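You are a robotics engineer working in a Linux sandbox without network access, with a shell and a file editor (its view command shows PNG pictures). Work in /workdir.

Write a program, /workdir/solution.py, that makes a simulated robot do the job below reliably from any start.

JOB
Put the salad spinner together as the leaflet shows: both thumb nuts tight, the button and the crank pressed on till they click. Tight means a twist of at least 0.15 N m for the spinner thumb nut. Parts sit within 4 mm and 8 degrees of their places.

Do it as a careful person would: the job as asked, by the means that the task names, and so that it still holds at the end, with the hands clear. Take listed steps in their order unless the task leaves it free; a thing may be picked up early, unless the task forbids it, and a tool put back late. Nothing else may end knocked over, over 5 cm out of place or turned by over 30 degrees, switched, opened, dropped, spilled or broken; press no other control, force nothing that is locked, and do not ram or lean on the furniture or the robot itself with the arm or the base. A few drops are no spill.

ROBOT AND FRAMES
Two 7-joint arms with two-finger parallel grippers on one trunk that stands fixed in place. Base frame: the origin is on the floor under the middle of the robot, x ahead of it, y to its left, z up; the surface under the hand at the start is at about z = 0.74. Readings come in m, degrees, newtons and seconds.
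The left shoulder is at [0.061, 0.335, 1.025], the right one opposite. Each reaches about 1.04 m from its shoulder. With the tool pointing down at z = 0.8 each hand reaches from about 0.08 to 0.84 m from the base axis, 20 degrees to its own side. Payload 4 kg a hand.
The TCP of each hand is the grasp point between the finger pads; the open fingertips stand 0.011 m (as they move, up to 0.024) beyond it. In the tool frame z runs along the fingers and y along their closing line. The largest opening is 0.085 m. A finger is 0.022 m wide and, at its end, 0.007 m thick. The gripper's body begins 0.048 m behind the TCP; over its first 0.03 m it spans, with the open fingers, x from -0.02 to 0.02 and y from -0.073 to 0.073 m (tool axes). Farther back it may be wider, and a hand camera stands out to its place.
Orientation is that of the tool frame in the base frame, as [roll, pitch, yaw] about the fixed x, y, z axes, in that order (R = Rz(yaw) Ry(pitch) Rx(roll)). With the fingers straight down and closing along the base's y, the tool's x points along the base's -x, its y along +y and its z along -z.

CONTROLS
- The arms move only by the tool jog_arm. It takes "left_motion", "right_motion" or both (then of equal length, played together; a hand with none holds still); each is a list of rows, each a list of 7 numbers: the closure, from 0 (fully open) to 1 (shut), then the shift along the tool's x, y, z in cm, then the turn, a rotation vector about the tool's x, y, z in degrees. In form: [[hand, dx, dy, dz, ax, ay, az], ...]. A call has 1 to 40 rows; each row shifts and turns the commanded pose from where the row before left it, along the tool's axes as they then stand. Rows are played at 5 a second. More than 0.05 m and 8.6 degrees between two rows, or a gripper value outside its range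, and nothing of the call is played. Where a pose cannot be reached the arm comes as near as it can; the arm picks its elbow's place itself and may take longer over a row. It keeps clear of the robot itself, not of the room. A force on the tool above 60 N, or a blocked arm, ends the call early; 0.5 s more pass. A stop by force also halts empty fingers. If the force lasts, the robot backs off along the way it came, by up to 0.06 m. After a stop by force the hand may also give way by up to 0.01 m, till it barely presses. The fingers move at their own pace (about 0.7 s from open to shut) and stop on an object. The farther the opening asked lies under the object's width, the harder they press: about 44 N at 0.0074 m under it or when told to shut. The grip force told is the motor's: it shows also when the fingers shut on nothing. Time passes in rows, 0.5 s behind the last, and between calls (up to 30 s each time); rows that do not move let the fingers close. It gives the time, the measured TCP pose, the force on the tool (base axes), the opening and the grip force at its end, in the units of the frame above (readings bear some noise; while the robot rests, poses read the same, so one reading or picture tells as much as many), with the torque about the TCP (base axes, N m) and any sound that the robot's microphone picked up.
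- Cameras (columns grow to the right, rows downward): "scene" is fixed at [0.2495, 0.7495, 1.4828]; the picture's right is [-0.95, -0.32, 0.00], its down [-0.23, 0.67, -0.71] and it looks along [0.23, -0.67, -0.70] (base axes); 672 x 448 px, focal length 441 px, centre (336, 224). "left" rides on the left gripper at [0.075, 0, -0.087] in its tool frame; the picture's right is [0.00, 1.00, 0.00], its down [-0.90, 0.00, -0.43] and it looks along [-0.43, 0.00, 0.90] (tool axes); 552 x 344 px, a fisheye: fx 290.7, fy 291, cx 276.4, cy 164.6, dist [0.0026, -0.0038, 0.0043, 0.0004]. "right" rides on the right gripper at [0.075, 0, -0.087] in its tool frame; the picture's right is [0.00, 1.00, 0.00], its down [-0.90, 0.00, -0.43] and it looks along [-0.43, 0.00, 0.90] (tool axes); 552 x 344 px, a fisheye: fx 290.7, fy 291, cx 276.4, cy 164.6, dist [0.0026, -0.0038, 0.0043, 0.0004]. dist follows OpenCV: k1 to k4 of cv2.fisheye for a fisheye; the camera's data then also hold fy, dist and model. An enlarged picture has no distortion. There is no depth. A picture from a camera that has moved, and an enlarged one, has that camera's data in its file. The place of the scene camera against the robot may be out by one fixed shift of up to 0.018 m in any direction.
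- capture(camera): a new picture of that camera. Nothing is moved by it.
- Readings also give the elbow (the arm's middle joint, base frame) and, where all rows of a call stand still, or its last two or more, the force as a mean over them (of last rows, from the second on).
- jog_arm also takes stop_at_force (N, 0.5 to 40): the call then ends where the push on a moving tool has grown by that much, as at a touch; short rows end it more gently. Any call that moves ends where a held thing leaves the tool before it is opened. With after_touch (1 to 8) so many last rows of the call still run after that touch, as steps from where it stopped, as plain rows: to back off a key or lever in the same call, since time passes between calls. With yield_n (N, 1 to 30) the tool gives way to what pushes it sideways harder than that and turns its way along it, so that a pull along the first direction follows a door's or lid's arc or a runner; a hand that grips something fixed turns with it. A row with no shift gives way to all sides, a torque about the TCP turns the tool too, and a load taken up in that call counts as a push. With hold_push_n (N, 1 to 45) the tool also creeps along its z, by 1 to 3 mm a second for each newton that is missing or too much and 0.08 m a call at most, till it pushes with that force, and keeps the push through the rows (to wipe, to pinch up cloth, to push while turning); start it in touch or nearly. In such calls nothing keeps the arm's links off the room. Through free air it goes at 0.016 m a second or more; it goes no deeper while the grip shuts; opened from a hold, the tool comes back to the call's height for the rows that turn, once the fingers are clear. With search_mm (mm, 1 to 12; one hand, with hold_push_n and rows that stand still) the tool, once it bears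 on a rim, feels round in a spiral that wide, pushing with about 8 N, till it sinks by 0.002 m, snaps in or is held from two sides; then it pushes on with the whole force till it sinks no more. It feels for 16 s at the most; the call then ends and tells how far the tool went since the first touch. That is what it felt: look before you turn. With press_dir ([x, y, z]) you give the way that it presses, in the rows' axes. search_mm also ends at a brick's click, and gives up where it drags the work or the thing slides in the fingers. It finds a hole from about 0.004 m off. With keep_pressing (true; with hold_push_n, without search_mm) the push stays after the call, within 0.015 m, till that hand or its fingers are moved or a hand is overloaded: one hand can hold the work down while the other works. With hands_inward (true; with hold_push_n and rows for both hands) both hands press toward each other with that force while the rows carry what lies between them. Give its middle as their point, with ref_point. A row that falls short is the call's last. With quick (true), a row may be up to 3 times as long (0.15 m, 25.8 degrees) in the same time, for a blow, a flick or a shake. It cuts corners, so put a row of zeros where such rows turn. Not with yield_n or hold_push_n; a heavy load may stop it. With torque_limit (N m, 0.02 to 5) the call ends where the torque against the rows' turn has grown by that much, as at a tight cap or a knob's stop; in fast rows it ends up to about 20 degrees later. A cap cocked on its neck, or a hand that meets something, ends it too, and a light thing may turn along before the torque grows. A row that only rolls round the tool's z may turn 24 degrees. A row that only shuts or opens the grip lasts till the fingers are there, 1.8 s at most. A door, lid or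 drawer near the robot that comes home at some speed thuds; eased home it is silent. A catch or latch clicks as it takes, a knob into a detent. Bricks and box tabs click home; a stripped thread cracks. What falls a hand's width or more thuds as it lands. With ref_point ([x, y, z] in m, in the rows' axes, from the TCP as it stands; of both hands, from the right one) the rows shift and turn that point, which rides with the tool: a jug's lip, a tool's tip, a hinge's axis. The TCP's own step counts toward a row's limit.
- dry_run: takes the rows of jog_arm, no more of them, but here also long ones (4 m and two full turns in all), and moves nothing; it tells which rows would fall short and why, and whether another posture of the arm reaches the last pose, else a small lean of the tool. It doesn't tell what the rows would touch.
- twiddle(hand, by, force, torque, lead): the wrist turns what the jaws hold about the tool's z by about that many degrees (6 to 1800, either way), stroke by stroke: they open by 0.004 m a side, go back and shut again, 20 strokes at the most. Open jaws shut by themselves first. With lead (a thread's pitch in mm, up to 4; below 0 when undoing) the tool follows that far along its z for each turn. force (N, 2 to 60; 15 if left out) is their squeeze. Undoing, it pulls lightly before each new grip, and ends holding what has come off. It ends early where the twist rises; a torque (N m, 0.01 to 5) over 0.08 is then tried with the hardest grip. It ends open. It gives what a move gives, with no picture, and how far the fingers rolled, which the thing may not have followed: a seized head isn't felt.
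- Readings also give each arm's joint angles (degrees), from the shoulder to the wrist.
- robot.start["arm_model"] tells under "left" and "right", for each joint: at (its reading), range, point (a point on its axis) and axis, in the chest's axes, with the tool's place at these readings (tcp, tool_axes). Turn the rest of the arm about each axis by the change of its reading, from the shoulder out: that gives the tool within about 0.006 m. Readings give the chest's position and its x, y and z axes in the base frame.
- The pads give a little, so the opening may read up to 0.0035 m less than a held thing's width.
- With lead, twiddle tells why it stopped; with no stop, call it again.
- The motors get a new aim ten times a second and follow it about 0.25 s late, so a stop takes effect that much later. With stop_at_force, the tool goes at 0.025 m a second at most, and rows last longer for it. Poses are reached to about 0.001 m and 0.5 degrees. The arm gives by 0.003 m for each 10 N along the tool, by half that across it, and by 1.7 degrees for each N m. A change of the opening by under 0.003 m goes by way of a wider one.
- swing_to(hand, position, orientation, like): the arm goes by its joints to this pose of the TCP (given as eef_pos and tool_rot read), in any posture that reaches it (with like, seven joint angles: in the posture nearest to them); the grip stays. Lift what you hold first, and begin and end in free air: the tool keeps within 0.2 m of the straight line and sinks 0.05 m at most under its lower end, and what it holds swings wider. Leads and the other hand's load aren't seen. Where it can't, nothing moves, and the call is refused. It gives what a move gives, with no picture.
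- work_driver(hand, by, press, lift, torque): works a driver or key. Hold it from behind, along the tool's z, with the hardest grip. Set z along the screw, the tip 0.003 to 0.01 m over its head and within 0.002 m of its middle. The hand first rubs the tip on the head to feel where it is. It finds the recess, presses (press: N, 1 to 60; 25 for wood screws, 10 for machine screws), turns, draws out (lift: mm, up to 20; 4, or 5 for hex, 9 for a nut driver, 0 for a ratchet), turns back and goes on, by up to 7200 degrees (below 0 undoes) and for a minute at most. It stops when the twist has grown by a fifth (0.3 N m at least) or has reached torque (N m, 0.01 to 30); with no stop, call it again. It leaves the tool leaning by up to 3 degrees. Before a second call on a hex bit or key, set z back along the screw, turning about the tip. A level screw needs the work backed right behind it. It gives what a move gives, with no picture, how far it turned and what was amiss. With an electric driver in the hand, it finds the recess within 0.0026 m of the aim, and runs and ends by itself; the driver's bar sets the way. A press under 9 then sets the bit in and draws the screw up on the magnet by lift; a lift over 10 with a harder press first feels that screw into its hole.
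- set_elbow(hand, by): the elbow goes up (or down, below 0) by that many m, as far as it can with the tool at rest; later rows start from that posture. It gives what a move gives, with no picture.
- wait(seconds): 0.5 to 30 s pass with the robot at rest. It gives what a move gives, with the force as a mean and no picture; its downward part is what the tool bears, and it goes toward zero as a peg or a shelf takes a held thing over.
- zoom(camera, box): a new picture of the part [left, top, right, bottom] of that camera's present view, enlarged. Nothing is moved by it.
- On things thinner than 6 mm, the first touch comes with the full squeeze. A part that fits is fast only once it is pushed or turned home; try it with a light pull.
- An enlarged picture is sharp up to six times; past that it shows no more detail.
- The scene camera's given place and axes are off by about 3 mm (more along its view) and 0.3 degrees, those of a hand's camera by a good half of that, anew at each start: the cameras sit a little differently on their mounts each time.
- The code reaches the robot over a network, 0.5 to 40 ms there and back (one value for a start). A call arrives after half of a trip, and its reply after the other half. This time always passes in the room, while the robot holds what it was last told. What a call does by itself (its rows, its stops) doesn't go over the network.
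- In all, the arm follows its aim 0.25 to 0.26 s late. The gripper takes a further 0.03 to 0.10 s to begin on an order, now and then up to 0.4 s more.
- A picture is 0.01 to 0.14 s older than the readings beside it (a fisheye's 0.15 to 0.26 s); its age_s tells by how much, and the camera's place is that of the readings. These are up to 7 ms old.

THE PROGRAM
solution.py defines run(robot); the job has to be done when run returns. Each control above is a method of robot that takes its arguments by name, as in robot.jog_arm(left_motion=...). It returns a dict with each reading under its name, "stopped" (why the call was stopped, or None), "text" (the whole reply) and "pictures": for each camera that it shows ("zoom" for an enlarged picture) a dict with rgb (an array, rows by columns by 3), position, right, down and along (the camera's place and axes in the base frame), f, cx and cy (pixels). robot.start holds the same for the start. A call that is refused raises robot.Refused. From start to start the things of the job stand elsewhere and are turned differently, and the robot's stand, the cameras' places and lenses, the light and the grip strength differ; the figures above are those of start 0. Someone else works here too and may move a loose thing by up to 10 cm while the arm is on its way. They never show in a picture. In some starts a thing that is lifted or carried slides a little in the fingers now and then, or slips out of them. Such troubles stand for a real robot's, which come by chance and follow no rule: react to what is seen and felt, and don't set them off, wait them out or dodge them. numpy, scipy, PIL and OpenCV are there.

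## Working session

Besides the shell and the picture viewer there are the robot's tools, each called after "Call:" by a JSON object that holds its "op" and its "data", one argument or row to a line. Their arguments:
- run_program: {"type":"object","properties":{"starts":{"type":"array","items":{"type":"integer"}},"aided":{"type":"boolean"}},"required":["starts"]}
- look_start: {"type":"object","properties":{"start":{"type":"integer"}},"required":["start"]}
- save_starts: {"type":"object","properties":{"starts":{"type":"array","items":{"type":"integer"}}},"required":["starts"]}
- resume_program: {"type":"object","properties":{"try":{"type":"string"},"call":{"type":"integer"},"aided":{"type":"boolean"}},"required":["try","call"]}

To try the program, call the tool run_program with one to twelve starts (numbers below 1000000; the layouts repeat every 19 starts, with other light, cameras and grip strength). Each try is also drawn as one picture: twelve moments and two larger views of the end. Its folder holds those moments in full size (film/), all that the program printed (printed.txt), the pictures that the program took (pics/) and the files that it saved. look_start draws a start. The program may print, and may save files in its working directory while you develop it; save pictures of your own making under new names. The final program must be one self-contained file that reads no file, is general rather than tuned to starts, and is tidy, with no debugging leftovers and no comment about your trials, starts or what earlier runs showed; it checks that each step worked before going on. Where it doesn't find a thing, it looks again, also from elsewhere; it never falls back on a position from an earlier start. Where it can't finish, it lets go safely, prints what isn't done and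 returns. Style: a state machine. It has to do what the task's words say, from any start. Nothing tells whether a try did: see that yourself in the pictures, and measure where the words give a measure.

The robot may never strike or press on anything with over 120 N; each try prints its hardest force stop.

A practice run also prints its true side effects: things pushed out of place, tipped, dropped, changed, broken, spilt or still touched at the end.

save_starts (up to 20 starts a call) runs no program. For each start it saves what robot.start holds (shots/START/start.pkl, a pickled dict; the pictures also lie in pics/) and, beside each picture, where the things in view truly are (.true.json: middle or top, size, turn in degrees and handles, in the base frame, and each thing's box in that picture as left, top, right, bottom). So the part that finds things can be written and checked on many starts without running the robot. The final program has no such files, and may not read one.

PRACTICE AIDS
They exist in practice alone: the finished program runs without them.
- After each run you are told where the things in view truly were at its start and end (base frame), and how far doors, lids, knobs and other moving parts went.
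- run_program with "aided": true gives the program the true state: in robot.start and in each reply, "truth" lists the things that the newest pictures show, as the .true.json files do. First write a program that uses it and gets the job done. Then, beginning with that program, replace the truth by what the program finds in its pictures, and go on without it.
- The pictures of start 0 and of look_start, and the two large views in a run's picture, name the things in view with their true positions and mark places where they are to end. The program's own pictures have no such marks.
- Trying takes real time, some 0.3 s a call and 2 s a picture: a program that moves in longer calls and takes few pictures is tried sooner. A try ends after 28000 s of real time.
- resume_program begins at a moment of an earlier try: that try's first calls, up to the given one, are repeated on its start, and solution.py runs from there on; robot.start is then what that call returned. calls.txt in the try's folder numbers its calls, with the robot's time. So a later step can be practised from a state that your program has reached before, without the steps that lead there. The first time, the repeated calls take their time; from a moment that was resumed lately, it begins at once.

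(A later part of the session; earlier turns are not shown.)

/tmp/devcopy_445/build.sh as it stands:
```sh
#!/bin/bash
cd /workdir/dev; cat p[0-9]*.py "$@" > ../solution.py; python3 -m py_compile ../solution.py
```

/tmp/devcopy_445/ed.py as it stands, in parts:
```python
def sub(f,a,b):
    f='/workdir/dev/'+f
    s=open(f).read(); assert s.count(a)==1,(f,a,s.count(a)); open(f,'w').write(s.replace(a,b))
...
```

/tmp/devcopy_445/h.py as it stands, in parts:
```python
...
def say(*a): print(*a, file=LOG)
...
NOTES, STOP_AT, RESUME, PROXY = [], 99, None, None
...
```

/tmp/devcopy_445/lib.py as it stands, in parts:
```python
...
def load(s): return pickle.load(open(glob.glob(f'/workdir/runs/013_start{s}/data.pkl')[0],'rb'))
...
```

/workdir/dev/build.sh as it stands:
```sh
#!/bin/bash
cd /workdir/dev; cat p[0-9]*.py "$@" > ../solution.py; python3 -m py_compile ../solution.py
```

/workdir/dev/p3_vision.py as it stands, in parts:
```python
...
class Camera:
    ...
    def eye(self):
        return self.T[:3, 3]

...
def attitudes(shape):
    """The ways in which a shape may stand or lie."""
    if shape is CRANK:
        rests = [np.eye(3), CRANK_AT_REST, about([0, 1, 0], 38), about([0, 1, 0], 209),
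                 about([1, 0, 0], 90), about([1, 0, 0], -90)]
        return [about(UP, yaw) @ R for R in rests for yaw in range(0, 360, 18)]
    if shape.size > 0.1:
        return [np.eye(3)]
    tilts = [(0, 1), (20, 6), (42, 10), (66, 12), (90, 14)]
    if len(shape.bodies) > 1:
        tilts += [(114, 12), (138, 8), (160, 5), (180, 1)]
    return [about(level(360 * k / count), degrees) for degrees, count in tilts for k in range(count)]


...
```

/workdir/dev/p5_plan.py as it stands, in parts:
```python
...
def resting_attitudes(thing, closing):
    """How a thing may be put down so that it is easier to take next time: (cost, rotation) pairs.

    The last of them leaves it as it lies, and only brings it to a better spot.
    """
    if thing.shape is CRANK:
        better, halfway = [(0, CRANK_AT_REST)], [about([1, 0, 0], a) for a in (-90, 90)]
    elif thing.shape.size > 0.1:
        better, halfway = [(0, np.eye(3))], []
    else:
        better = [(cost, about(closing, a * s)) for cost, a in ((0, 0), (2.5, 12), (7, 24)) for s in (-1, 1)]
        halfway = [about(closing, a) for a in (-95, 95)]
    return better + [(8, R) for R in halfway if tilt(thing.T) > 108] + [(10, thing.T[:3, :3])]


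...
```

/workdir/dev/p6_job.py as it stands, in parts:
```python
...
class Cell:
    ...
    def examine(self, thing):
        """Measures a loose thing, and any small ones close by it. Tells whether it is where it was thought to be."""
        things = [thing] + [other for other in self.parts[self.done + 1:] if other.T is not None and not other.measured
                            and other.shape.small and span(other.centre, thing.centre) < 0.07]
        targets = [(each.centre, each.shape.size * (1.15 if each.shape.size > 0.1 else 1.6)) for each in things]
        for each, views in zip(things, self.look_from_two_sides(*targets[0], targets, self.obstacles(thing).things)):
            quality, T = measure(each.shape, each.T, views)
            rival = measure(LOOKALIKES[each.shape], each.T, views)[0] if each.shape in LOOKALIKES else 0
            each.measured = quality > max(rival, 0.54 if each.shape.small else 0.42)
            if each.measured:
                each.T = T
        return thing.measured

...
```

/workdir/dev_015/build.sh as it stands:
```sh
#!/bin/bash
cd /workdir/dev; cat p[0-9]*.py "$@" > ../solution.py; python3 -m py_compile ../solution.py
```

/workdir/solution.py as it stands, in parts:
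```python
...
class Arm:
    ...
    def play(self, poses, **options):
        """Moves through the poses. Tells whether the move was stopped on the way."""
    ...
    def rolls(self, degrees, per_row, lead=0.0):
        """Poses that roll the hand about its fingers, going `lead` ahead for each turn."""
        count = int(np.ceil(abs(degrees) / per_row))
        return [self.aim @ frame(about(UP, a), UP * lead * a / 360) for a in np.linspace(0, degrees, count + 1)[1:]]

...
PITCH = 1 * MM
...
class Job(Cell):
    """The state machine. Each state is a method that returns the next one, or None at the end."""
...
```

```bash
cd /workdir/dev; tail -n +331 p6_job.py; cat h.py
```

```text
    def search(self):
        """Looks for a part that is not where it was: around there first, then all over the table."""
        part = self.part
        if not self.untried:
            if self.searches > 3:
                self.searches, self.rejected = 0, []
                raise Trouble(f'the {part.shape.name} was not found')
            if self.searches == 0 and part.T is not None:
                P = np.r_[part.centre[:2], TABLE + 0.02]
                views = self.look_from_two_sides(P, 0.2, [(None, 0)], self.obstacles(part).things)[0]
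            else:
                order = sorted(self.arms, key=lambda arm: arm is not self.arm)
                views = [view for arm in order for view in self.sweep(arm, (0, 0, -0.05, 0.03)[self.searches])]
            known = [self.bowl] + self.parts[:self.done] + [other for other in self.parts[self.done + 1:]
                                                            if other.measured or self.searches < 2
                                                            or other.shape is part.shape]
            known = [thing for thing in known if thing.T is not None] + self.rejected * (self.searches > 0)
            self.untried = self.leads(part.shape, views, known, TABLE + 0.16)[:3]
            self.searches += 1
        if not self.untried:
            return self.search
        part.T = self.untried.pop(0)
        return self.prepare

    def take(self):
        """Has a last close look at the part, closes the fingers on it and lifts it."""
        arm, part, grasp = self.arm, self.part, self.grasp
        arm.open_with_next_move(grasp.gap)
        self.travel(arm, backed(part.T @ grasp.hand, 0.035))
        handle = apply(part.T, np.r_[grasp.handle.at, grasp.handle.high] * MM)
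        views = [arm.look(part.centre if part.shape.small else handle, part.shape.size * 1.5)]
        quality, T = best_fit(part.shape, [part.T], views, slack((1, 1, 0.5), (1.5, 1.5, 1.5)), (1.5, 1, 0.7, 0.5))
        if upside_down(part.shape, T, views):
            part.T = part.shape.flipped(T)
            raise Trouble(f'the {part.shape.name} lies the other way round')
        if quality > 0.3:
            part.T = T
        elif len(self.troubles) < 2:
            part.measured = False
            raise Trouble(f'the {part.shape.name} is no longer where it was')
        hand = part.T @ grasp.hand
        part.failed.append(hand[:3, :3])
        if arm.feel(backed(hand, 0.02), step=0.005) or arm.feel(hand, step=0.002):
            if (hand - arm.T)[:3, 3] @ hand[:3, 2] > 0.0025:
                raise Trouble(f'the fingers met something on their way to the {part.shape.name}')
            arm.move(backed(arm.aim, MM))
        arm.set_gap(0)
        if abs(arm.gap - grasp.width) > 0.003:
            raise Trouble(f'the fingers did not close well on the {part.shape.name}')
        part.failed.pop()
        self.held = self.gripped = grasp.centred(inv(arm.T) @ part.T)
        self.clearness = self.fit_held()[1]
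        arm.move(shifted(arm.aim, UP * 0.016), 0.004)
        self.keep_hold()
        return self.carry if self.attitude is None else self.put_down

    def put_down(self):
        """Sets the held part on a free spot, in an attitude from which it can be taken well."""
        arm, shape, hand = self.arm, self.part.shape, inv(self.held)
        spots = [(3, np.r_[self.part.centre[:2], max(shape.lowest(self.part.T), TABLE)])]
        grid = np.array(list(itertools.product(range(-105, 106, 30), range(-105, 106, 30), [8]))) * MM
        spots += [(8 * span(P, arm.T[:, 3]), P) for board in self.boards[:2] for P in apply(board.T, grid)]
        spots = [(cost + 60 * max(0.0, abs(span(P, arm.shoulder) - 0.47) - 0.1), P) for cost, P in spots]
        R = resting_attitudes(self.part, hand[:3, 1])[0][1] if self.attitude is None else self.attitude
        T = plan_putting_down(arm, shape, hand, self.grasp.width, R, spots, self.obstacles(self.part),
                              heading(self.step.pose(self.spinner)[:, 0]))
        T = self.part.T if T is None else T
        self.travel(arm, shifted(T @ hand, UP * 0.018))
        self.keep_hold()
        arm.feel(shifted(T @ hand, UP * -0.008), 4)
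        self.keep_hold()
        self.part.T, self.held = arm.T @ self.held, None
        self.let_go(arm, self.grasp.release)
        return self.prepare

    def hover(self):
        """The hand's pose with the held part a little above its seat."""
        hand = inv(self.held)
        obstacles = self.obstacles(self.part)
        seat = plan_seating(self.arm, self.part.shape, hand, self.grasp.width, self.seat, obstacles)[1]
        if seat is None:
            raise Trouble(f'the {self.part.shape.name} sits badly in the fingers')
        return shifted(seat @ hand, UP * (self.step.entry + 18) * MM)

    def carry(self):
        self.travel(self.arm, self.hover())
        self.keep_hold()
        return self.fit

    def take_aim(self):
        """From above the seat, measures the part in the fingers and, where it leaves the sight free, the seat."""
        arm, shape = self.arm, self.part.shape
        self.keep_hold()
        if self.gauge_held():
            arm.move(self.hover(), 0.005, stop_at_force=7)
            self.gauge_held()
        if shape.small:
            views = [arm.look(self.seat[:3, 3] + UP * self.step.entry * MM, 0.15)]
            model, rise = self.spinner_model(views, self.done)
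            quality, T = best_fit(model, [shifted(self.spinner, rise)], views, slack((1.5, 1.5, 0.3), (0.01, 0.01, 1)))
            if quality > 0.4:
                self.place_spinner(shifted(T, -rise))
                self.gauge_seat(views)
            elif quality < 0.25 and model is not BOWL:
                raise Trouble('the spinner is no longer where it was')

    def fit(self):
        """Lowers the part into its seat by touch; where it stands on something, tries again a little aside."""
        arm, step = self.arm, self.step
        legs = ((step.entry + 9, 3), (step.entry + 3, 2), (step.rest - 5, 1))
        for attempt, aside in enumerate(PECKS):
            if attempt in (0, 1, 8):
                self.take_aim()
            turn = swing((arm.aim @ self.held)[:3, 2], UP) @ (arm.aim @ self.held)[:3, :3]
            seat = frame(turn if step.shape.round else self.seat[:3, :3], self.seat[:3, 3] + aside)
            goal = seat @ inv(self.held)
            arm.move(frame(goal[:3, :3], np.r_[goal[:2, 3], max(arm.aim[2, 3], goal[2, 3] + legs[1][0] * MM)]), 0.004)
            met = any(arm.feel(shifted(goal, UP * height * MM), step=pace * MM) for height, pace in legs
                      if goal[2, 3] + height * MM < arm.aim[2, 3] - MM)
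            self.keep_hold()
            above = (arm.T[2, 3] - goal[2, 3]) / MM
            if not met and not arm.feel(shifted(arm.aim, UP * -0.012)):
                raise Trouble(f'the {step.shape.name} met nothing where its seat should be')
            if above < step.rest + 3.2:
                self.part.T, self.held = arm.T @ self.held, None
                self.let_go(arm, self.grasp.release)
                return self.check
            rise = step.entry + (18 if attempt + 1 in (1, 8) else 3)
            arm.move(shifted(arm.aim, UP * max(rise - above, 3) * MM), 0.004)
            if above > step.entry + 8:
                break
        raise Trouble(f'the {step.shape.name} does not go into its place')

    def check(self):
        """Looks whether the part sits in its place, and goes on to what is left to do."""
        step, part = self.step, self.part
        views = self.view_spinner()
        before = self.spinner
        if not (self.gauge_spinner(views, self.done + 1) and self.sits(views)):
            self.place_spinner(before)
            self.seat, part.measured = None, False
            if self.gauge_spinner(views, self.done):
                self.gauge_seat(views)
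            return self.prepare
        self.fast |= step.finish == 'press' and self.left.snaps + self.right.snaps > self.snaps
        if step.finish and not self.fast:
            return self.screw if step.finish == 'screw' else self.press
        self.done += 1
        self.place_spinner(self.spinner)
        self.begin_step()
        if self.done == len(STEPS):
            return self.finish
        self.gauge_seat(views)
        return self.prepare

    def sits(self, views):
        step, shape = self.step, self.step.shape
        seat = step.pose(self.spinner)
        starts = [shifted(seat, UP * height * MM) for height in {0, step.rest}]
        quality, T = best_fit(shape, starts, views, slack((1.5, 1.5, 3), (3, 3, 5)))
        high = (T - seat)[2, 3] / MM - (0 if self.fast else step.rest)
        if quality > 0.35 and span(T[:, 3], seat[:, 3]) < 0.003 and high < 3 and tilt(T) < 5:
            self.part.T = T
            return True
        return False

    def press(self):
        """Presses the part home with the shut fingertips."""
        arm, shape = self.arm, self.part.shape
        top = apply(self.part.T, UP * shape.bodies[0].high)
        poses = [frame(tool_down(yaw), top + UP * reach_of_tips(0)) for yaw in range(0, 360, 15)]
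        obstacles = self.obstacles()
        T = min(poses, key=lambda T: arm.effort(T) + obstacles.cost(shifted(T, UP * 0.005), 0, 0, HOPELESS))
        arm.open_with_next_move(0)
        self.travel(arm, shifted(T, UP * 0.02))
        arm.feel(shifted(T, UP * 0.004), step=0.003)
        snaps = arm.snaps
        for force in (16, 28):
            if not self.fast:
                arm.feel(shifted(T, UP * -0.016), force)
                self.fast = arm.snaps > snaps
        arm.move(shifted(arm.aim, UP * 0.035), 0.012)
        if not self.fast:
            raise Trouble(f'the {shape.name} did not click')
        return self.check

    def hold_cover(self):
        """The right hand holds the cover by its end, from the side, so that the spinner cannot turn."""
        arm, R = self.right, self.spinner[:3, :3]
        z, y = R @ [-np.sin(np.radians(60)), 0, -0.5], R[:, 1]
        y = y * -np.sign(np.cross(y, z)[2])
        hand = backed(frame(np.c_[np.cross(y, z), y, z], apply(self.spinner, np.array([62, 0, 123]) * MM)), 0.02)
        arm.open_with_next_move(0.068)
        self.travel(arm, backed(hand, 0.045))
        if arm.feel(backed(hand, 0.02), step=0.005) or arm.feel(hand, step=0.003):
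            raise Trouble('the right hand met something on its way to the cover')
        arm.set_gap(0)
        if abs(arm.gap - COVER.handles[0].width * MM) > 0.003:
            raise Trouble('the right hand did not get hold of the cover')

    def screw(self):
        """The left hand runs the nut down stroke by stroke and tightens it, while the right one holds the spinner."""
        self.employ(self.left)
        arm, nut, gap = self.left, self.part, 0.031

        def hand():
            P = nut.T[:3, 3] + UP * (NUT.handles[0].tips * MM + reach_of_tips(0.025))
            return frame(tool_down(heading(P - arm.shoulder) + 262), P)

        arm.open_with_next_move(gap + 0.004)
        self.travel(arm, backed(hand(), 0.035))
        self.hold_cover()
        quality, T = best_fit(NUT, [shifted(levelled(NUT, nut.T), by) for by in PECKS[1:]], [arm.look(nut.centre, 0.05)],
                              slack((3, 3, 0.4), (0.01, 0.01, 0.01)))
        if quality < 0.3:
            raise Trouble('the thumb nut was not found on its stud')
        nut.T = T
        if arm.feel(backed(hand(), 0.015), step=0.004) or arm.feel(hand(), step=0.002):
            raise Trouble('the fingers met something on their way to the thumb nut')
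        seat = self.step.pose(self.spinner)
        snug = (nut.T - seat)[2, 3] < 1.5 * PITCH
        for _ in range(24):
            start = arm.aim
            snug = self.stroke(snug)
            if self.fast:
                break
            turned = np.degrees(rotvec(start[:3, :3].T @ arm.aim[:3, :3]))[2]
            nut.T = shifted(nut.T, -UP * min(PITCH * turned / 360, (nut.T - seat)[2, 3] + PITCH))
            arm.open_with_next_move(gap)
            arm.follow([arm.aim] + arm.rolls(-turned, 21) + [hand()])
        self.let_go(arm, gap)
        self.let_go(self.right, 0.068)
        self.park(self.right)
        if not self.fast:
            raise Trouble('the thumb nut does not get tight')
        return self.check

    def stroke(self, snug):
        """Grips the nut and turns it on by a stroke at most: quickly while it runs free, in small steps once it is
        snug, and no further than tight. Tells whether it is snug."""
        arm, start, felt = self.left, self.left.aim, []

        def to_go():
            return STROKE - np.degrees(rotvec(start[:3, :3].T @ arm.aim[:3, :3]))[2]

        arm.open_with_next_move(0)
        poses = [start]
        while not self.fast and to_go() > 3:
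            if snug:
                arm.play(poses + arm.rolls(6 if len(felt) > 3 and np.mean(felt[-4:]) < 0.11 else 2, 6, PITCH))
                felt.append(arm.torque)
                if arm.torque > TIGHT:
                    arm.rest()
                    self.fast = arm.torque > TIGHT
                snug = len(felt) < 6 or np.mean(felt[-6:]) > 0.045
            else:
                snug, felt = arm.play(poses + arm.rolls(to_go(), 21, PITCH), torque_limit=0.12), []
            if abs(arm.gap - NUT.handles[0].width * MM) > 0.003:
                raise Trouble('the fingers did not close well on the thumb nut')
            poses = []
        return snug

    def recover(self):
        """After a trouble: gets the hands free, and looks how far the step has come."""
        self.seat = None
        if self.held is not None:
            self.keep_hold()
            return self.put_down
        self.free_hands()
        if self.spinner is None or self.done == len(STEPS):
            return self.finish if self.done else self.survey
        near = self.part.T is not None and span(self.part.centre, self.spinner[:, 3]) < 0.1
        return self.check if near else self.prepare

    def free_hands(self):
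        for arm in self.arms:
            if arm.T[2, 3] < 0.96:
                self.let_go(arm, arm.gap + 0.008 * (arm.closure == 1))
            if arm is not self.arm:
                self.park(arm)

    def finish(self):
        for arm in self.arms:
            self.park(arm)
        print('The salad spinner is put together.')

    def give_up(self):
        """Lets go safely and tells what is not done."""
        for move in [self.put_down] * (self.held is not None) + [self.free_hands, lambda: self.park(self.arm)]:
            try:
                move()
            except (Trouble, self.refusal):
                self.held = None
        print('Stopped:', '; '.join(dict.fromkeys(self.troubles)) or 'the part does not stay in its place')
        print('Not done:', ', '.join(step.shape.name for step in STEPS[self.done:]) or 'parking the hands')


def run(robot):
    Job(robot).run()


# ---- development harness
import pickle, time, sys, os, traceback
LOG = sys.stdout if 'DEVLOG' in os.environ else open('log.txt', 'w', buffering=1)
np.set_printoptions(precision=1, suppress=True, linewidth=220)
TRUE_NAMES = {'bowl': 'spinner bowl', 'basket': 'spinner basket', 'lid': 'spinner lid', 'thumb nut': 'spinner thumb nut', 'crank': 'spinner crank', 'bare lid': 'spinner lid', 'covered lid': 'spinner lid'}
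SHAPES = {k: v for k, v in list(globals().items()) if isinstance(v, Shape)}
def say(*a): print(*a, file=LOG)
def show(shape, T): return '%s c%s foot%.1f tilt%.1f yaw%.1f' % (shape.name, shape.centre(T) * 1e3, T[2, 3] * 1e3, tilt(T), heading(T[:, 0]))
class Proxy:
    def __init__(self, robot, n=0):
        self.robot, self.start, self.Refused, self.n, self.truth, self.t = robot, robot.start, robot.Refused, n, [], 0
        self.out = None if 'DEVLOG' in os.environ else open('replies.pkl', 'wb')
        self.keep(robot.start); self.joints = {s: robot.start[s + '_joint angles'] for s in ('left', 'right')}
    def keep(self, r):
        if self.out:
            r = dict(r)
            if r.get('pictures'): r['pictures'] = {k: dict(p, rgb=cv2.imencode('.png', p['rgb'])[1]) for k, p in r['pictures'].items()}
            pickle.dump((self.n, r), self.out); self.out.flush()
    def __getattr__(self, name):
        def call(**kw):
            self.n += 1
            try: r = getattr(self.robot, name)(**kw)
            except self.Refused as e:
                say('  #%d %s REFUSED %s' % (self.n, name, e)); self.keep(dict(refused=str(e))); raise
            self.keep(r); self.t = r.get('time', self.t)
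            if r.get('truth'): self.truth = r['truth']
            side = kw.get('hand') or kw.get('camera') or ('left' if 'left_motion' in kw else 'right' if 'right_motion' in kw else self.__dict__.get('side', 'left'))
            self.side = side; rows = kw.get(side + '_motion'); k = side + '_'
            opts = ' '.join('%s=%s' % (a[:4], b) for a, b in kw.items() if 'motion' not in a and a not in ('camera', 'hand', 'position', 'orientation', 'like'))
            if 'like' in kw: opts += ' from %s like %s got %s' % tuple(np.round(x).astype(int) for x in (self.joints[side], kw['like'], r[k + 'joint angles']))
            if k + 'joint angles' in r: self.joints = {s: r[s + '_joint angles'] for s in ('left', 'right')}
            extra = ' '.join(l for l in r.get('text', '').split('\n') if not l.startswith(('left_', 'right_', 'chest', 'time', 'left joints', 'right joints', 'truth')))[:200]
            if name in ('zoom', 'capture') or k + 'eef_pos' not in r: say('  #%d %s %s %s' % (self.n, name, side[0], opts))
            else:
                l, y = lean_and_yaw(Rotation.from_euler('xyz', r[k + 'tool_rot'], degrees=True).as_matrix())
                say('  #%d %.0fs %s %s%s %s' % (self.n, self.t, side[0], name[:4], len(rows) if rows else '', opts), np.array(r[k + 'eef_pos']) * 1e3, 'yaw%.1f' % y, np.degrees(l[:2]), 'F', np.array(r[k + 'force']), 'Mz%.2f gap%.1f/%.0fN j7 %.0f el' % (r[k + 'moment'][2], r[k + 'finger_gap'] * 1e3, r[k + 'gripper_force'], r[k + 'joint angles'][6]), np.round(np.array(r[k + 'elbow']) * 100).astype(int), extra)
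            return r
        return call
def versus(shape, T):
    L = [t for t in (PROXY.truth if PROXY else []) if t['name'] == TRUE_NAMES.get(shape.name, shape.name)]
    if not L: return ''
    t = min(L, key=lambda t: np.linalg.norm(t['centre'] - shape.centre(T)))
    d = (shape.centre(T) - t['centre']) * 1e3; d[2] = (shape.lowest(T) - t['foot_top_z'][0]) * 1e3
    return '| err %s true tilt %s yaw %s' % (d, t.get('tilt'), t.get('yaw'))
DEPTH = [0]
def traced(name):
    f = globals()[name]
    def g(*a, **k):
        DEPTH[0] += 1; t0 = time.process_time()
        try: r = f(*a, **k)
        finally: DEPTH[0] -= 1
        if not DEPTH[0]:
            if name in ('measure', 'best_fit'): say('    %s[%s] q%.2f' % (name, sys._getframe(1).f_code.co_name, r[0]), show(a[0], r[1]), versus(a[0], r[1]))
            elif name == 'calibration': say('    calibration', None if r is None else (r[:3, 3] * 1e3, np.degrees(rotvec(r[:3, :3])) * 10))
            elif name == 'sightings': say('    sightings', a[0].name, [('%.2f' % q, a[0].centre(T) * 1e3) for q, T in r[:4]])
            elif name in ('plan_fitting', 'plan_turning'):
                G = r if name == 'plan_fitting' or r is None else r[0]
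                say('    ' + name, None if G is None else ('w', G.width, 'gap', G.gap, 'tcp', G.hand[:3, 3] * 1e3, 'lean %.0f' % angle(G.hand[:3, 2], -UP), 'slant %.0f' % angle((a[1].T @ G.hand)[:3, 2], -UP)), '%.1fs' % (time.process_time() - t0))
            elif name == 'plan_putting_down': say('    plan_putting_down', None if r is None else show(a[1], r))
        return r
    globals()[name] = g
for _n in 'measure best_fit calibration sightings plan_fitting plan_turning plan_putting_down'.split(): traced(_n)
class Saver(pickle.Pickler):
    def persistent_id(self, o):
        if isinstance(o, Shape): return [k for k, v in SHAPES.items() if v is o][0]
        if isinstance(o, Proxy): return 'proxy'
        if o is PROXY.Refused: return 'refused'
        for c in (Thing, Arm, Grasp, Handle):
            if o is c: return 'class:' + c.__name__
class Loader(pickle.Unpickler):
    def persistent_load(self, k): return PROXY if k == 'proxy' else PROXY.Refused if k == 'refused' else globals()[k[6:]] if k.startswith('class:') else SHAPES[k]
STATE_NAMES = 'survey prepare find search take put_down carry fit check press screw recover finish give_up'.split()
def instrument(job):
    for n in STATE_NAMES:
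        def w(n=n, f=getattr(job, n)):
            say('== %d %s %s call %d' % (job.done, STEPS[min(job.done, 12)].shape.name, n, PROXY.n))
            if PROXY.out:
                os.makedirs('states', exist_ok=True)
                with open('states/%04d_%s.pkl' % (PROXY.n, n), 'wb') as o: Saver(o).dump({k: v for k, v in job.__dict__.items() if k not in STATE_NAMES})
            if job.done >= STOP_AT: return None
            try: return f()
            except Trouble as e: say('   TROUBLE', job.done, n, e); NOTES.append('%d:%s:%s' % (job.done, n, str(e)[-28:])); raise
            finally:
                if n in ('search', 'put_down'): NOTES.append('%d:%s' % (job.done, n))
        setattr(job, n, w)
NOTES, STOP_AT, RESUME, PROXY = [], 99, None, None
def run(robot):
    global PROXY
    PROXY = Proxy(robot)
    if RESUME:
        job = Job.__new__(Job); path = RESUME(robot) if callable(RESUME) else RESUME
        job.__dict__.update(Loader(open(path, 'rb')).load()); PROXY.n, first = int(os.path.basename(path)[:4]), os.path.basename(path)[5:-4]
        instrument(job); survey = job.survey
        def once(): job.survey = survey; return getattr(job, first)
        job.survey = once
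    else:
        job = Job(PROXY); instrument(job)
    try: job.run()
    except Exception: say(traceback.format_exc()); print(traceback.format_exc()[-400:])
    print('done', job.done, 'calls', PROXY.n, 'cpu %.0f' % time.process_time(), *NOTES)
```

```bash
cd /workdir/dev; python3 - <<'E'
from ed import *
sub('p3_vision.py', "if shape.size > 0.1:\n        return [np.eye(3)]", "if not shape.small:\n        return [np.eye(3)]")
sub('p5_plan.py', "elif thing.shape.size > 0.1:", "elif not thing.shape.small:")
sub('p6_job.py', "(1.15 if each.shape.size > 0.1 else 1.6)", "(1.6 if each.shape.small else 1.15)")
E
./build.sh h.py; (timeout 560 python3 mock.py 12 1 > /tmp/mk2.txt 2>&1 &); timeout 560 python3 mock.py 7 2 > /tmp/mk3.txt 2>&1; sleep 5; cat /tmp/mk2.txt /tmp/mk3.txt
```

```text
   WARN step 0 effort left 187 [-4. 12. 93.  0. 75. 11.] survey
   WARN step 0 effort right 43 [ 25.  14.  89.   0.  77. 328.] survey
The salad spinner is put together.
12 done 13 sim 872 s calls 703 pics 146 cpu 216 0:survey(27) 0:put_down(1) 13:finish(0)
   WARN step 0 effort left 34 [-28.  17.  85.   0.  78.  35.] survey
   WARN step 0 effort right 109 [ 12.  18.  84.   0.  78. 340.] survey
   WARN step 10 effort left 19 [-38.  63.  20.   0.  96. 262.] screw
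The salad spinner is put together.
1 done 13 sim 820 s calls 667 pics 136 cpu 199 0:survey(28) 12:find(19) 13:finish(0)
   WARN step 0 effort left 22 [-34.  22.  66.  -0.  92.  41.] survey
   WARN step 0 effort right 226 [  1.   9.  85.   0.  87. 351.] survey
The salad spinner is put together.
7 done 13 sim 944 s calls 750 pics 154 cpu 246 0:survey(27) 7:put_down(5) 7:find(12) 7:put_down(1) 7:put_down(2) 13:finish(0)
   WARN step 0 effort left 51 [  1.  23.  83.  -0.  74. 351.] survey
   WARN step 0 effort right 24 [ 33.  20.  69.   0.  91. 320.] survey
The salad spinner is put together.
2 done 13 sim 825 s calls 664 pics 136 cpu 203 0:survey(27) 12:find(17) 13:finish(0)
```

```bash
cd /workdir/dev; cat mock.py; cat /tmp/s5.py; cat replay.py seg quals.py
```

```text
"""Crude offline stand-in for the robot: exercises the code paths and the planners."""
from lib import *
COL={'red':(190,40,35),'orange':(225,115,35),'yellow':(225,180,40),'green':(70,150,50),'blue':(45,95,175),'purple':(110,50,135),'dark':(42,42,46),None:(225,222,215)}
def layout(s):
    f=f'/tmp/layout{s}.pkl'
    if os.path.exists(f): return pickle.load(open(f,'rb'))
    tr={}
    for c in ('scene','left','right'):
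        for t in json.load(open(f'/workdir/shots/{s}/pics/000_{c}.true.json'))['things']:
            if not any(k[0]==t['name'] and span(v['centre'],t['centre'])<.004 for k,v in tr.items()): tr[t['name'],len(tr)]=t
    out=[]; d=load(s) if s in SS else None
    if d: CC=truecal(d); tr={(n,i):t for n,l in d['truth'].items() for i,t in enumerate(l)}
    for (n,_),t in tr.items():
        P=np.array(t['centre'])
        if 'board' in n: out.append((n,frame(about(UP,t['yaw']),[*P[:2],.74])))
        elif n in NAMES:
            sh=NAMES[n]; R=about(UP,t['yaw'])@about([0,1,0],t['tilt']) if not(sh is CRANK and t['tilt']>60) else about(UP,t['yaw'])@about([1,0,0],90)
            T=frame(R,P-R@sh.middle)
            if d and (t['tilt'] or not sh.round):
                for u,got in d['looks']:
                    if u['name']==n and span(u['centre'],P)<.004: T=measure(sh,T,[mkview(e,CC[e[0]]) for e in got])[1]; T=T if t['tilt'] else levelled(sh,T); T=shifted(T,(P-sh.centre(T))*(sh is not CRANK))
            if not t['tilt']: T[2,3]=t['foot_top_z'][0]
            T=shifted(T,UP*max(0,.74-sh.lowest(T))); out.append((n,T))
    pickle.dump(out,open(f,'wb')); return out
class Mock:
    class Refused(Exception): pass
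    def __init__(m,s,events=()):
        m.start=pickle.load(open(f'/workdir/shots/{s}/start.pkl','rb')); m.t=0; m.calls=0; m.pics=0; m.events=list(events); m.rng=np.random.default_rng(s)
        m.things=[]; m.boards=[]
        for n,T in layout(s):
            if 'board' in n: m.boards.append(Thing(BOARD,T)); m.boards[-1].grey='grey' in n
            else: m.things.append(Thing(NAMES[n],T))
        m.pegs=[Thing(PEGS,b.T) for b in m.boards if b.grey]
        m.A={k:Arm(m,k) for k in ('left','right')}; m.hold={k:None for k in m.A}; m.inn=[]; m.warned=set()
        m.bowl=[t for t in m.things if t.shape is BOWL][0]; m.S=frame(about(UP,-90),m.bowl.T[:3,3]); m.screw=0; m.heard=''
        m.err={k:frame(rot(m.rng.normal(0,.002,3)),m.rng.normal(0,.001,3)) for k in m.A}
        for a in m.A.values(): a.Mz=0
    def reply(m,stopped=None):
        r=dict(stopped=stopped,text=m.heard,time=m.t); m.heard=''; m.calls+=1
        for k,a in m.A.items():
            r.update({k+'_eef_pos':a.T[:3,3].copy(),k+'_tool_rot':Rotation.from_matrix(a.T[:3,:3]).as_euler('xyz',degrees=True),k+'_finger_gap':a.gap,k+'_force':[0,0,0],k+'_moment':[0,0,a.Mz],k+'_joint angles':(a.senses*[(p:=a.posture(a.T)).bearing,p.pitch,0,p.fold,p.roll,p.bend,180-p.winding]).tolist(),k+'_elbow':(p.elbow+a.shoulder).tolist(),k+'_gripper_force':0})
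        return r
    def warn(m,*a):
        k=(m.job.done,)+a[:2]
        if k not in m.warned: m.warned.add(k); print('   WARN step',m.job.done,*a)
    def wait(m,seconds): m.t+=seconds; return m.reply()
    def set_elbow(m,hand,by): m.t+=1; return m.reply()
    def swing_to(m,hand,position,orientation,like): m.t+=2; return m.reply()
    def support(m,t,T):
        if t not in m.inn and span(T[:,3],m.S[:,3])<.09 and len(m.inn)<13:
            st=STEPS[len(m.inn)]; seat=st.pose(m.S); ok=span(T[:,3],seat[:,3])<(.0012 if t.shape is not LID else .002) and tilt(T)<4
            return T[2,3]-seat[2,3]-(st.rest if ok else st.entry)*MM,ok
        return t.shape.lowest(T)-(.748 if any(BOARD.solids[0].distance(apply(inv(b.T),[[*t.shape.centre(T)[:2],.744]]))[0]<0 for b in m.boards) else .74),False
    def fingers(m,k,gap):
        a=m.A[k]
        if m.hold[k] and gap>a.gap:
            t=m.hold[k][0]; m.hold[k]=None; a.Mz=0
            if t not in m.inn:
                h,ok=m.support(t,t.T)
                if h>.004: m.warn('released high',t.shape.name,h)
                if ok:
                    st=STEPS[len(m.inn)]
                    if t.shape is LID: m.S=frame(levelled(LID,t.T)[:3,:3],m.S[:3,3])
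                    t.T=shifted(st.pose(m.S),UP*st.rest*MM); m.inn.append(t); m.screw=0
                elif tilt(t.T)<30 and t.shape is not CRANK: t.T=levelled(t.shape,t.T); t.T=shifted(t.T,-UP*m.support(t,t.T)[0])
        if not m.hold[k] and gap<a.gap:
            for t in m.things[::-1]:
                for h in t.shape.handles:
                    Q=apply(inv(a.T)@t.T,[[*(np.array(h.at)*MM),z*MM] for z in np.linspace(h.low,h.high,12)]); w=h.width*MM
                    if gap<w<a.gap and not m.hold[k] and ((abs(Q[:,0])<(.07 if h.flat else .011))&(abs(Q[:,1])<(a.gap-w)/2+.001)&(Q[:,2]<(.08 if h.flat else reach_of_tips(w)))&(Q[:,2]>-.02)).sum()>2:
                        m.hold[k]=[t,Grasp(None,h,w,0).centred(inv(a.T)@t.T)]; a.gap=w
        if not m.hold[k]: a.gap=gap
    def jog_arm(m,left_motion=None,right_motion=None,stop_at_force=None,torque_limit=None):
        k='left' if left_motion else 'right'; a=m.A[k]; rows=left_motion or right_motion; m.t+=.5
        assert 0<len(rows)<=40
        for r in rows:
            roll=np.hypot(r[4],r[5])<.01
            assert np.linalg.norm(r[1:4])<=5 and np.linalg.norm(r[4:])<=(24 if roll else 8.6),r
        for r in rows:
            m.t+=max(.2,np.linalg.norm(r[1:4])/2.5 if stop_at_force else 0); m.fingers(k,.085*(1-r[0]))
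            T=a.T@frame(rot(np.radians(r[4:])),np.array(r[1:4])/100); stop=None; H=m.hold[k]
            for e in list(m.events):
                if e(m,k,T): m.events.remove(e)
            H=m.hold[k]
            if H and H[0] not in m.inn:
                h,_=m.support(H[0],T@H[1])
                if h<0 and T[2,3]<a.T[2,3]-1e-5:
                    if not stop_at_force or h<-.006: m.warn('load rams',H[0].shape.name,h)
                    else: T=shifted(T,-UP*h); stop='force'
                H[0].T=T@H[1]
            elif H and H[0].shape is NUT:
                m.screw+=r[6]; H[0].T[2,3]=m.S[2,3]+(133-min(m.screw,2160)/360)*MM; a.Mz=np.clip((m.screw-2200)/190,0,1)*.19+max(0,m.screw-2390)*.1+m.rng.normal(0,.03)
                if torque_limit and a.Mz>torque_limit: stop='torque'
                if a.Mz>.5: m.warn('torque',0,a.Mz)
            elif a.gap==0 and stop_at_force and len(m.inn)>11:
                t=m.inn[-1]; h=T[2,3]-.024-t.T[2,3]-t.shape.bodies[0].high
                if h<0 and span(T[:,3],t.T[:,3])<.005:
                    if stop_at_force>12: m.heard='heard: snap'; t.T=STEPS[len(m.inn)-1].pose(m.S)
                    T=shifted(T,-UP*h); stop='force'
            a.T=T
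            if a.effort(T)>15: m.warn('effort',k,round(a.effort(T)),np.round(a.posture(T)[2:]),m.state)
            P=apply(T,hand_skin(round(a.gap,3),round(a.gap,3))[0])
            if P[:,2].min()<.93:
                if P[:,2].min()<.74: m.warn('table',k,P[:,2].min(),m.state)
                for t in m.things+m.boards+m.pegs:
                    if not(H and t is H[0]) and span(t.centre,T[:,3])<.3:
                        d=min(s.distance(apply(inv(t.T),P[P[:,2]<.93])).min() for s in t.shape.solids)
                        if d<-.0003: m.warn('hand hits',t.shape.name,round(d*1e3,1),m.state)
                        if H and H[0] not in m.inn and t not in m.inn and t is not m.bowl and t.shape is not BOARD:
                            d=min(s.distance(apply(inv(t.T)@H[0].T,H[0].shape.corners)).min() for s in t.shape.solids)
                            if d<-.001: m.warn('load hits',t.shape.name,round(d*1e3,1),m.state)
            if stop: return m.reply(stop)
        return m.reply()
    def render(m,k,pic):
        a=m.A[k]; told=a.T@a.mount; pic.update(position=told[:3,3],right=told[:3,0],down=told[:3,1],along=told[:3,2]); m.pics+=1
        c=Camera(pic,told@m.err[k]); im=np.empty_like(pic['rgb']); im[:]=(200,170,130); L=[]
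        def fill(P,col,hull=True):
            if ((P-c.eye)@c.T[:3,2]).min()<.004 and c.dist is None: P=P[(P-c.eye)@c.T[:3,2]>.004]
            if len(P)>2: cv2.fillPoly(im,[cv2.convexHull(np.round(np.clip(c.project(P),-9e3,9e3)*16).astype(np.int32))],[int(x) for x in col],cv2.LINE_8,4)
        def line(P,col,w=1):
            if len(P)==4: P=np.vstack([np.linspace(p,q,20) for p,q in zip(P,np.roll(P,-1,0))])
            ok=(P-c.eye)@c.T[:3,2]>.01
            if ok.all(): cv2.polylines(im,[np.round(np.clip(c.project(P),-9e3,9e3)*16).astype(np.int32)],True,[int(x) for x in col],w,cv2.LINE_AA,4)
        for b in m.boards: fill(apply(b.T,BOARD.solids[0].skin(.02)),(140,140,140) if b.grey else (235,232,228))
        for t in m.things+m.pegs:
            sh=t.shape; col=np.array(COL[sh.colour] if sh is not PEGS else (110,110,110)); down=t.T[2,2]<0
            for b in ([peg(88,8,9.9),peg(88,21.9,22,kind='rim')] if sh is LID else [peg(75,0,2)] if sh is BASKET else [])+sh.bodies:
                P=apply(t.T,b.corners); z=P[:,2].max() if b.kind!='rim' else t.T[2,3]+.01
                if sh is DISC and b.radius<.005 and t in m.inn and len(m.inn)>3: P=P[P[:,2]>m.S[2,3]+.11]; P=np.vstack([P,P*[1,1,0]+UP*(m.S[2,3]+.103)])
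                if sh in(LID,PLUNGER,CRANK_GEAR) and z>m.S[2,3]+.13 and t in m.inn and len(m.inn)>8: P=P.copy(); P[:,2]=np.maximum(P[:,2],m.S[2,3]+.1267)
                L.append((z,fill,P,(240,238,230) if b.kind=='white' else col*(1-.22*(sh.bodies.index(b)%2 if b in sh.bodies else -.2))*(.85 if sh is not COVER else 1)))
            for e in sh.edges:
                P=apply(t.T,e)
                if unit(apply(inv(t.T),c.eye)-e[0])[2]*(1 if e[0,2] else -1)>.1:
                    small=np.ptp(e[:,0])<.0125 and not(sh in(PLUNGER,CRANK_GEAR))
                    z=max(apply(t.T,sh.corners)[:,2].max() if sh.size<.03 and (small or sh.socket or sh is NUT) else 0,P[:,2].max())+1e-5*(1+small)
                    if sh in(BOWL,BASKET,LID) and np.ptp(e[:,0])>.1:
                        if e is sh.edges[0]:
                            Q=apply(t.T,sh.edges[1])
                            for i in range(0,96,2): j=(i+np.arange(3))%96; L.append((z,fill,np.vstack([P[j],Q[j]]),col*.7))
                    else: L.append((z,fill,P,col*.3 if small else col*1.12))
        for kk,b in m.A.items():
            if kk==k: L+=[(9,fill,apply(b.T,blk.skin(.02)),(25,25,25)) for blk in finger_blocks(b.gap)]
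        for _,f,*args in sorted(L,key=lambda e:e[0]): f(*args)
        pic['rgb']=np.clip(cv2.GaussianBlur(im,(0,0),.7)+m.rng.normal(0,1.5,im.shape),0,255).astype(np.uint8); m.last=pic; return pic
    def capture(m,camera): return dict(text='',pictures={camera:m.render(camera,dict(m.start['pictures'][camera]))})
    def zoom(m,camera,box):
        p=m.start['pictures'][camera]; c=Camera(p,np.eye(4)); l,t,r,b=box; assert 0<=l<r<=552 and 0<=t<b<=344,box
        q=np.array([c.ray((u,v)) for u in(l,r) for v in(t,b)]); q=q[:,:2]/q[:,2:]; w=np.ptp(q,axis=0).max(); f=552/w; mid=(q.max(0)+q.min(0))/2
        return dict(text='',pictures={'zoom':m.render(camera,dict(rgb=np.zeros((552,552,3),np.uint8),f=f,cx=276-mid[0]*f,cy=276-mid[1]*f))})
def play(s,events=(),verbose=False):
    m=Mock(s,events); job=m.job=Job(m); t0=time.time(); trace=[]
    for n in 'survey prepare find search take put_down carry fit check press screw recover finish give_up'.split():
        def wrap_(n=n,f=getattr(job,n)):
            m.state=n; t1=time.time(); d=job.done
            try: return f()
            except Trouble as e: print('   TROUBLE',job.done,n,e); raise
            finally:
                if n not in('prepare','find','take','carry','fit','check','press','screw') or time.time()-t1>12: trace.append(f'{d}:{n}({time.time()-t1:.0f})')
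                if verbose: print(d,n,'%.1f'%(time.time()-t1),flush=True)
        setattr(job,n,wrap_)
    job.run(); print(s,'done',job.done,'sim %.0f s'%m.t,'calls',m.calls,'pics',m.pics,'cpu %.0f'%(time.time()-t0),*trace,flush=True); return m
def jump(s,done):
    m=Mock(s); job=m.job=Job(m); m.state='jump'; pool=list(m.things)
    for k in m.err: m.err[k]=np.eye(4)
    job.boards=m.boards+m.pegs
    for k,(st,p) in enumerate(zip(STEPS,job.parts)):
        t=[t for t in pool if t.shape is st.shape][0]; pool.remove(t); p.T=t.T.copy()
        if k<done: t.T=st.pose(m.S); m.inn.append(t)
    job.done=done; job.place_spinner(m.S); return m,job
if __name__=='__main__':
    for s in sys.argv[1:]: play(int(s),verbose='V' in os.environ)
from mock import *
m,job=jump(int(sys.argv[1]),int(sys.argv[2])); st=job.prepare
for i in range(12):
    t0=time.time(); m.state=n=st.__name__; p=job.part; st=st()
    print(n,'%.1f'%(time.time()-t0),p.centre*1e3,round(tilt(p.T)),round(heading(p.T[:,2])),None if job.attitude is None else round(angle(job.attitude[:,2],UP)), job.grasp and (round(job.grasp.width*1e3),round(angle(job.grasp.hand[:3,2],-UP))))
    if n=='check': break
"""replay.py RUNDIR STATEFILE : runs one state offline on the logged replies"""
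import os,sys,glob
os.environ.setdefault('DEVLOG','/dev/stdout')
exec(open('/workdir/dev/lib.py').read())
exec(compile(open('/workdir/dev/h.py').read(),'h.py','exec'))
def replies(d):
    out={}; f=open(d+'/replies.pkl','rb')
    while True:
        try: n,r=pickle.load(f)
        except EOFError: return out
        out[n]=r
def decoded(r):
    r=dict(r)
    if r.get('pictures'): r['pictures']={k:dict(p,rgb=cv2.imdecode(p['rgb'],1)) for k,p in r['pictures'].items()}
    return r
class Tape:
    class Refused(Exception): pass
    def __init__(s,d,n): s.R=replies(d); s.n=n; s.start=decoded(s.R[min(s.R)])
    def __getattr__(s,name):
        def call(**kw):
            s.n+=1; r=decoded(s.R[s.n])
            if 'refused' in r: raise s.Refused(r['refused'])
            return r
        return call
def rundir(run,s): return glob.glob(f'/workdir/runs/{run:03d}_start{s}')[0]
def state(run,s,n,name='*'):
    global PROXY
    d=rundir(run,s); PROXY=Proxy(Tape(d,n),n); job=Job.__new__(Job)
    job.__dict__.update(Loader(open(sorted(glob.glob(f'{d}/states/{n:04d}_{name}.pkl'))[0],'rb')).load()); return job
def states(run,s,name): return [int(os.path.basename(f)[:4]) for f in sorted(glob.glob(f'{rundir(run,s)}/states/*_{name}.pkl'))]
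def quiet():
    global LOG; LOG=open(os.devnull,'w')
def spy(name,store):
    f=globals()[name]
    def g(*a,**k):
        r=f(*a,**k); store.append((a,r)); return r
    globals()[name]=g
#!/bin/bash
# seg RUN_START 'from' 'to'
awk "/$2/{f=1} f{print} f&&/$3/&&!/$2/{exit}" /workdir/runs/$1/log.txt | grep -v "wait\|zoom" | sed -E 's/ el \[[^]]*\]//; s/stopped in row ([0-9]+)[^:]*: (.{22}).*/STOP\1 \2/; s/ j7 [-0-9]+//; s/Mz[-0-9.]+ //; s/ +/ /g; s/\[ /[/g; s/ \]/]/g; s/best_fit//; s/true tilt/tt/; s/stop=/s/' | cut -c1-170
import sys,re,collections,numpy as np
Q=collections.defaultdict(list)
for f in sys.argv[1:]:
    step=''; last=None
    for l in open(f+'/log.txt'):
        if l.startswith('=='): step=l.split()[1]; last=None
        m=re.match(r'\s+(?:best_fit|measure)\[(\w+)\] q([-\d.]+) ([a-z ]+) c',l)
        if m:
            k=(m[1],m[3])
            if m[1]=='examine' and last and last[0]=='examine' and {last[1],m[3]} in ({'pivot bush','thumb nut'},{'red pinion','brake button'}): k=('rival',m[3]); last=None
            else: last=k
            Q[k].append(float(m[2]))
for c in sorted({k[0] for k in Q}):
    print(c+':','; '.join('%s %s'%(k[1].split()[-1] if 'lid' not in k[1] and 'gear' not in k[1] else k[1][:6],'/'.join('%d'%(100*x) for x in (sorted(v)[:2]+[np.median(v)] if c!='rival' else [max(v)]))) for k,v in Q.items() if k[0]==c))
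```

```bash
cd /workdir/dev; python3 - <<'E'
import pickle
print(pickle.load(open('/workdir/shots/1/start.pkl','rb'))['left_eef_pos'])
E
cat > /tmp/opt.py <<'E'
_stroke = Job.stroke
def stroke(self, snug):
    r = _stroke(self, snug)
    if self.fast and self.done == 10 and np.abs(np.array(PROXY.start['left_eef_pos']) - MARK).max() < 0.002:
        say('   MARGIN TEST'); NOTES.append('margin-test')
        for k in range(8): self.left.play(self.left.rolls(2, 6, PITCH))
    return r
Job.stroke = stroke
E
python3 - <<'E' >> /tmp/opt.py
import pickle
print('MARK = np.array(%s)' % list(pickle.load(open('/workdir/shots/1/start.pkl','rb'))['left_eef_pos']))
E
tail -1 /tmp/opt.py; ./build.sh h.py /tmp/opt.py; wc -l ../solution.py; rm -rf /workdir/dev_019; cp -r /workdir/dev /workdir/dev_019; df -h /workdir | tail -1; du -sh /workdir/runs
```

```text
[0.4422, 0.1254, 1.0491]
MARK = np.array([0.4422, 0.1254, 1.0491])
2220 ../solution.py
/dev/vda        252G  3.4G   78G   5% /
1.6G	/workdir/runs
```

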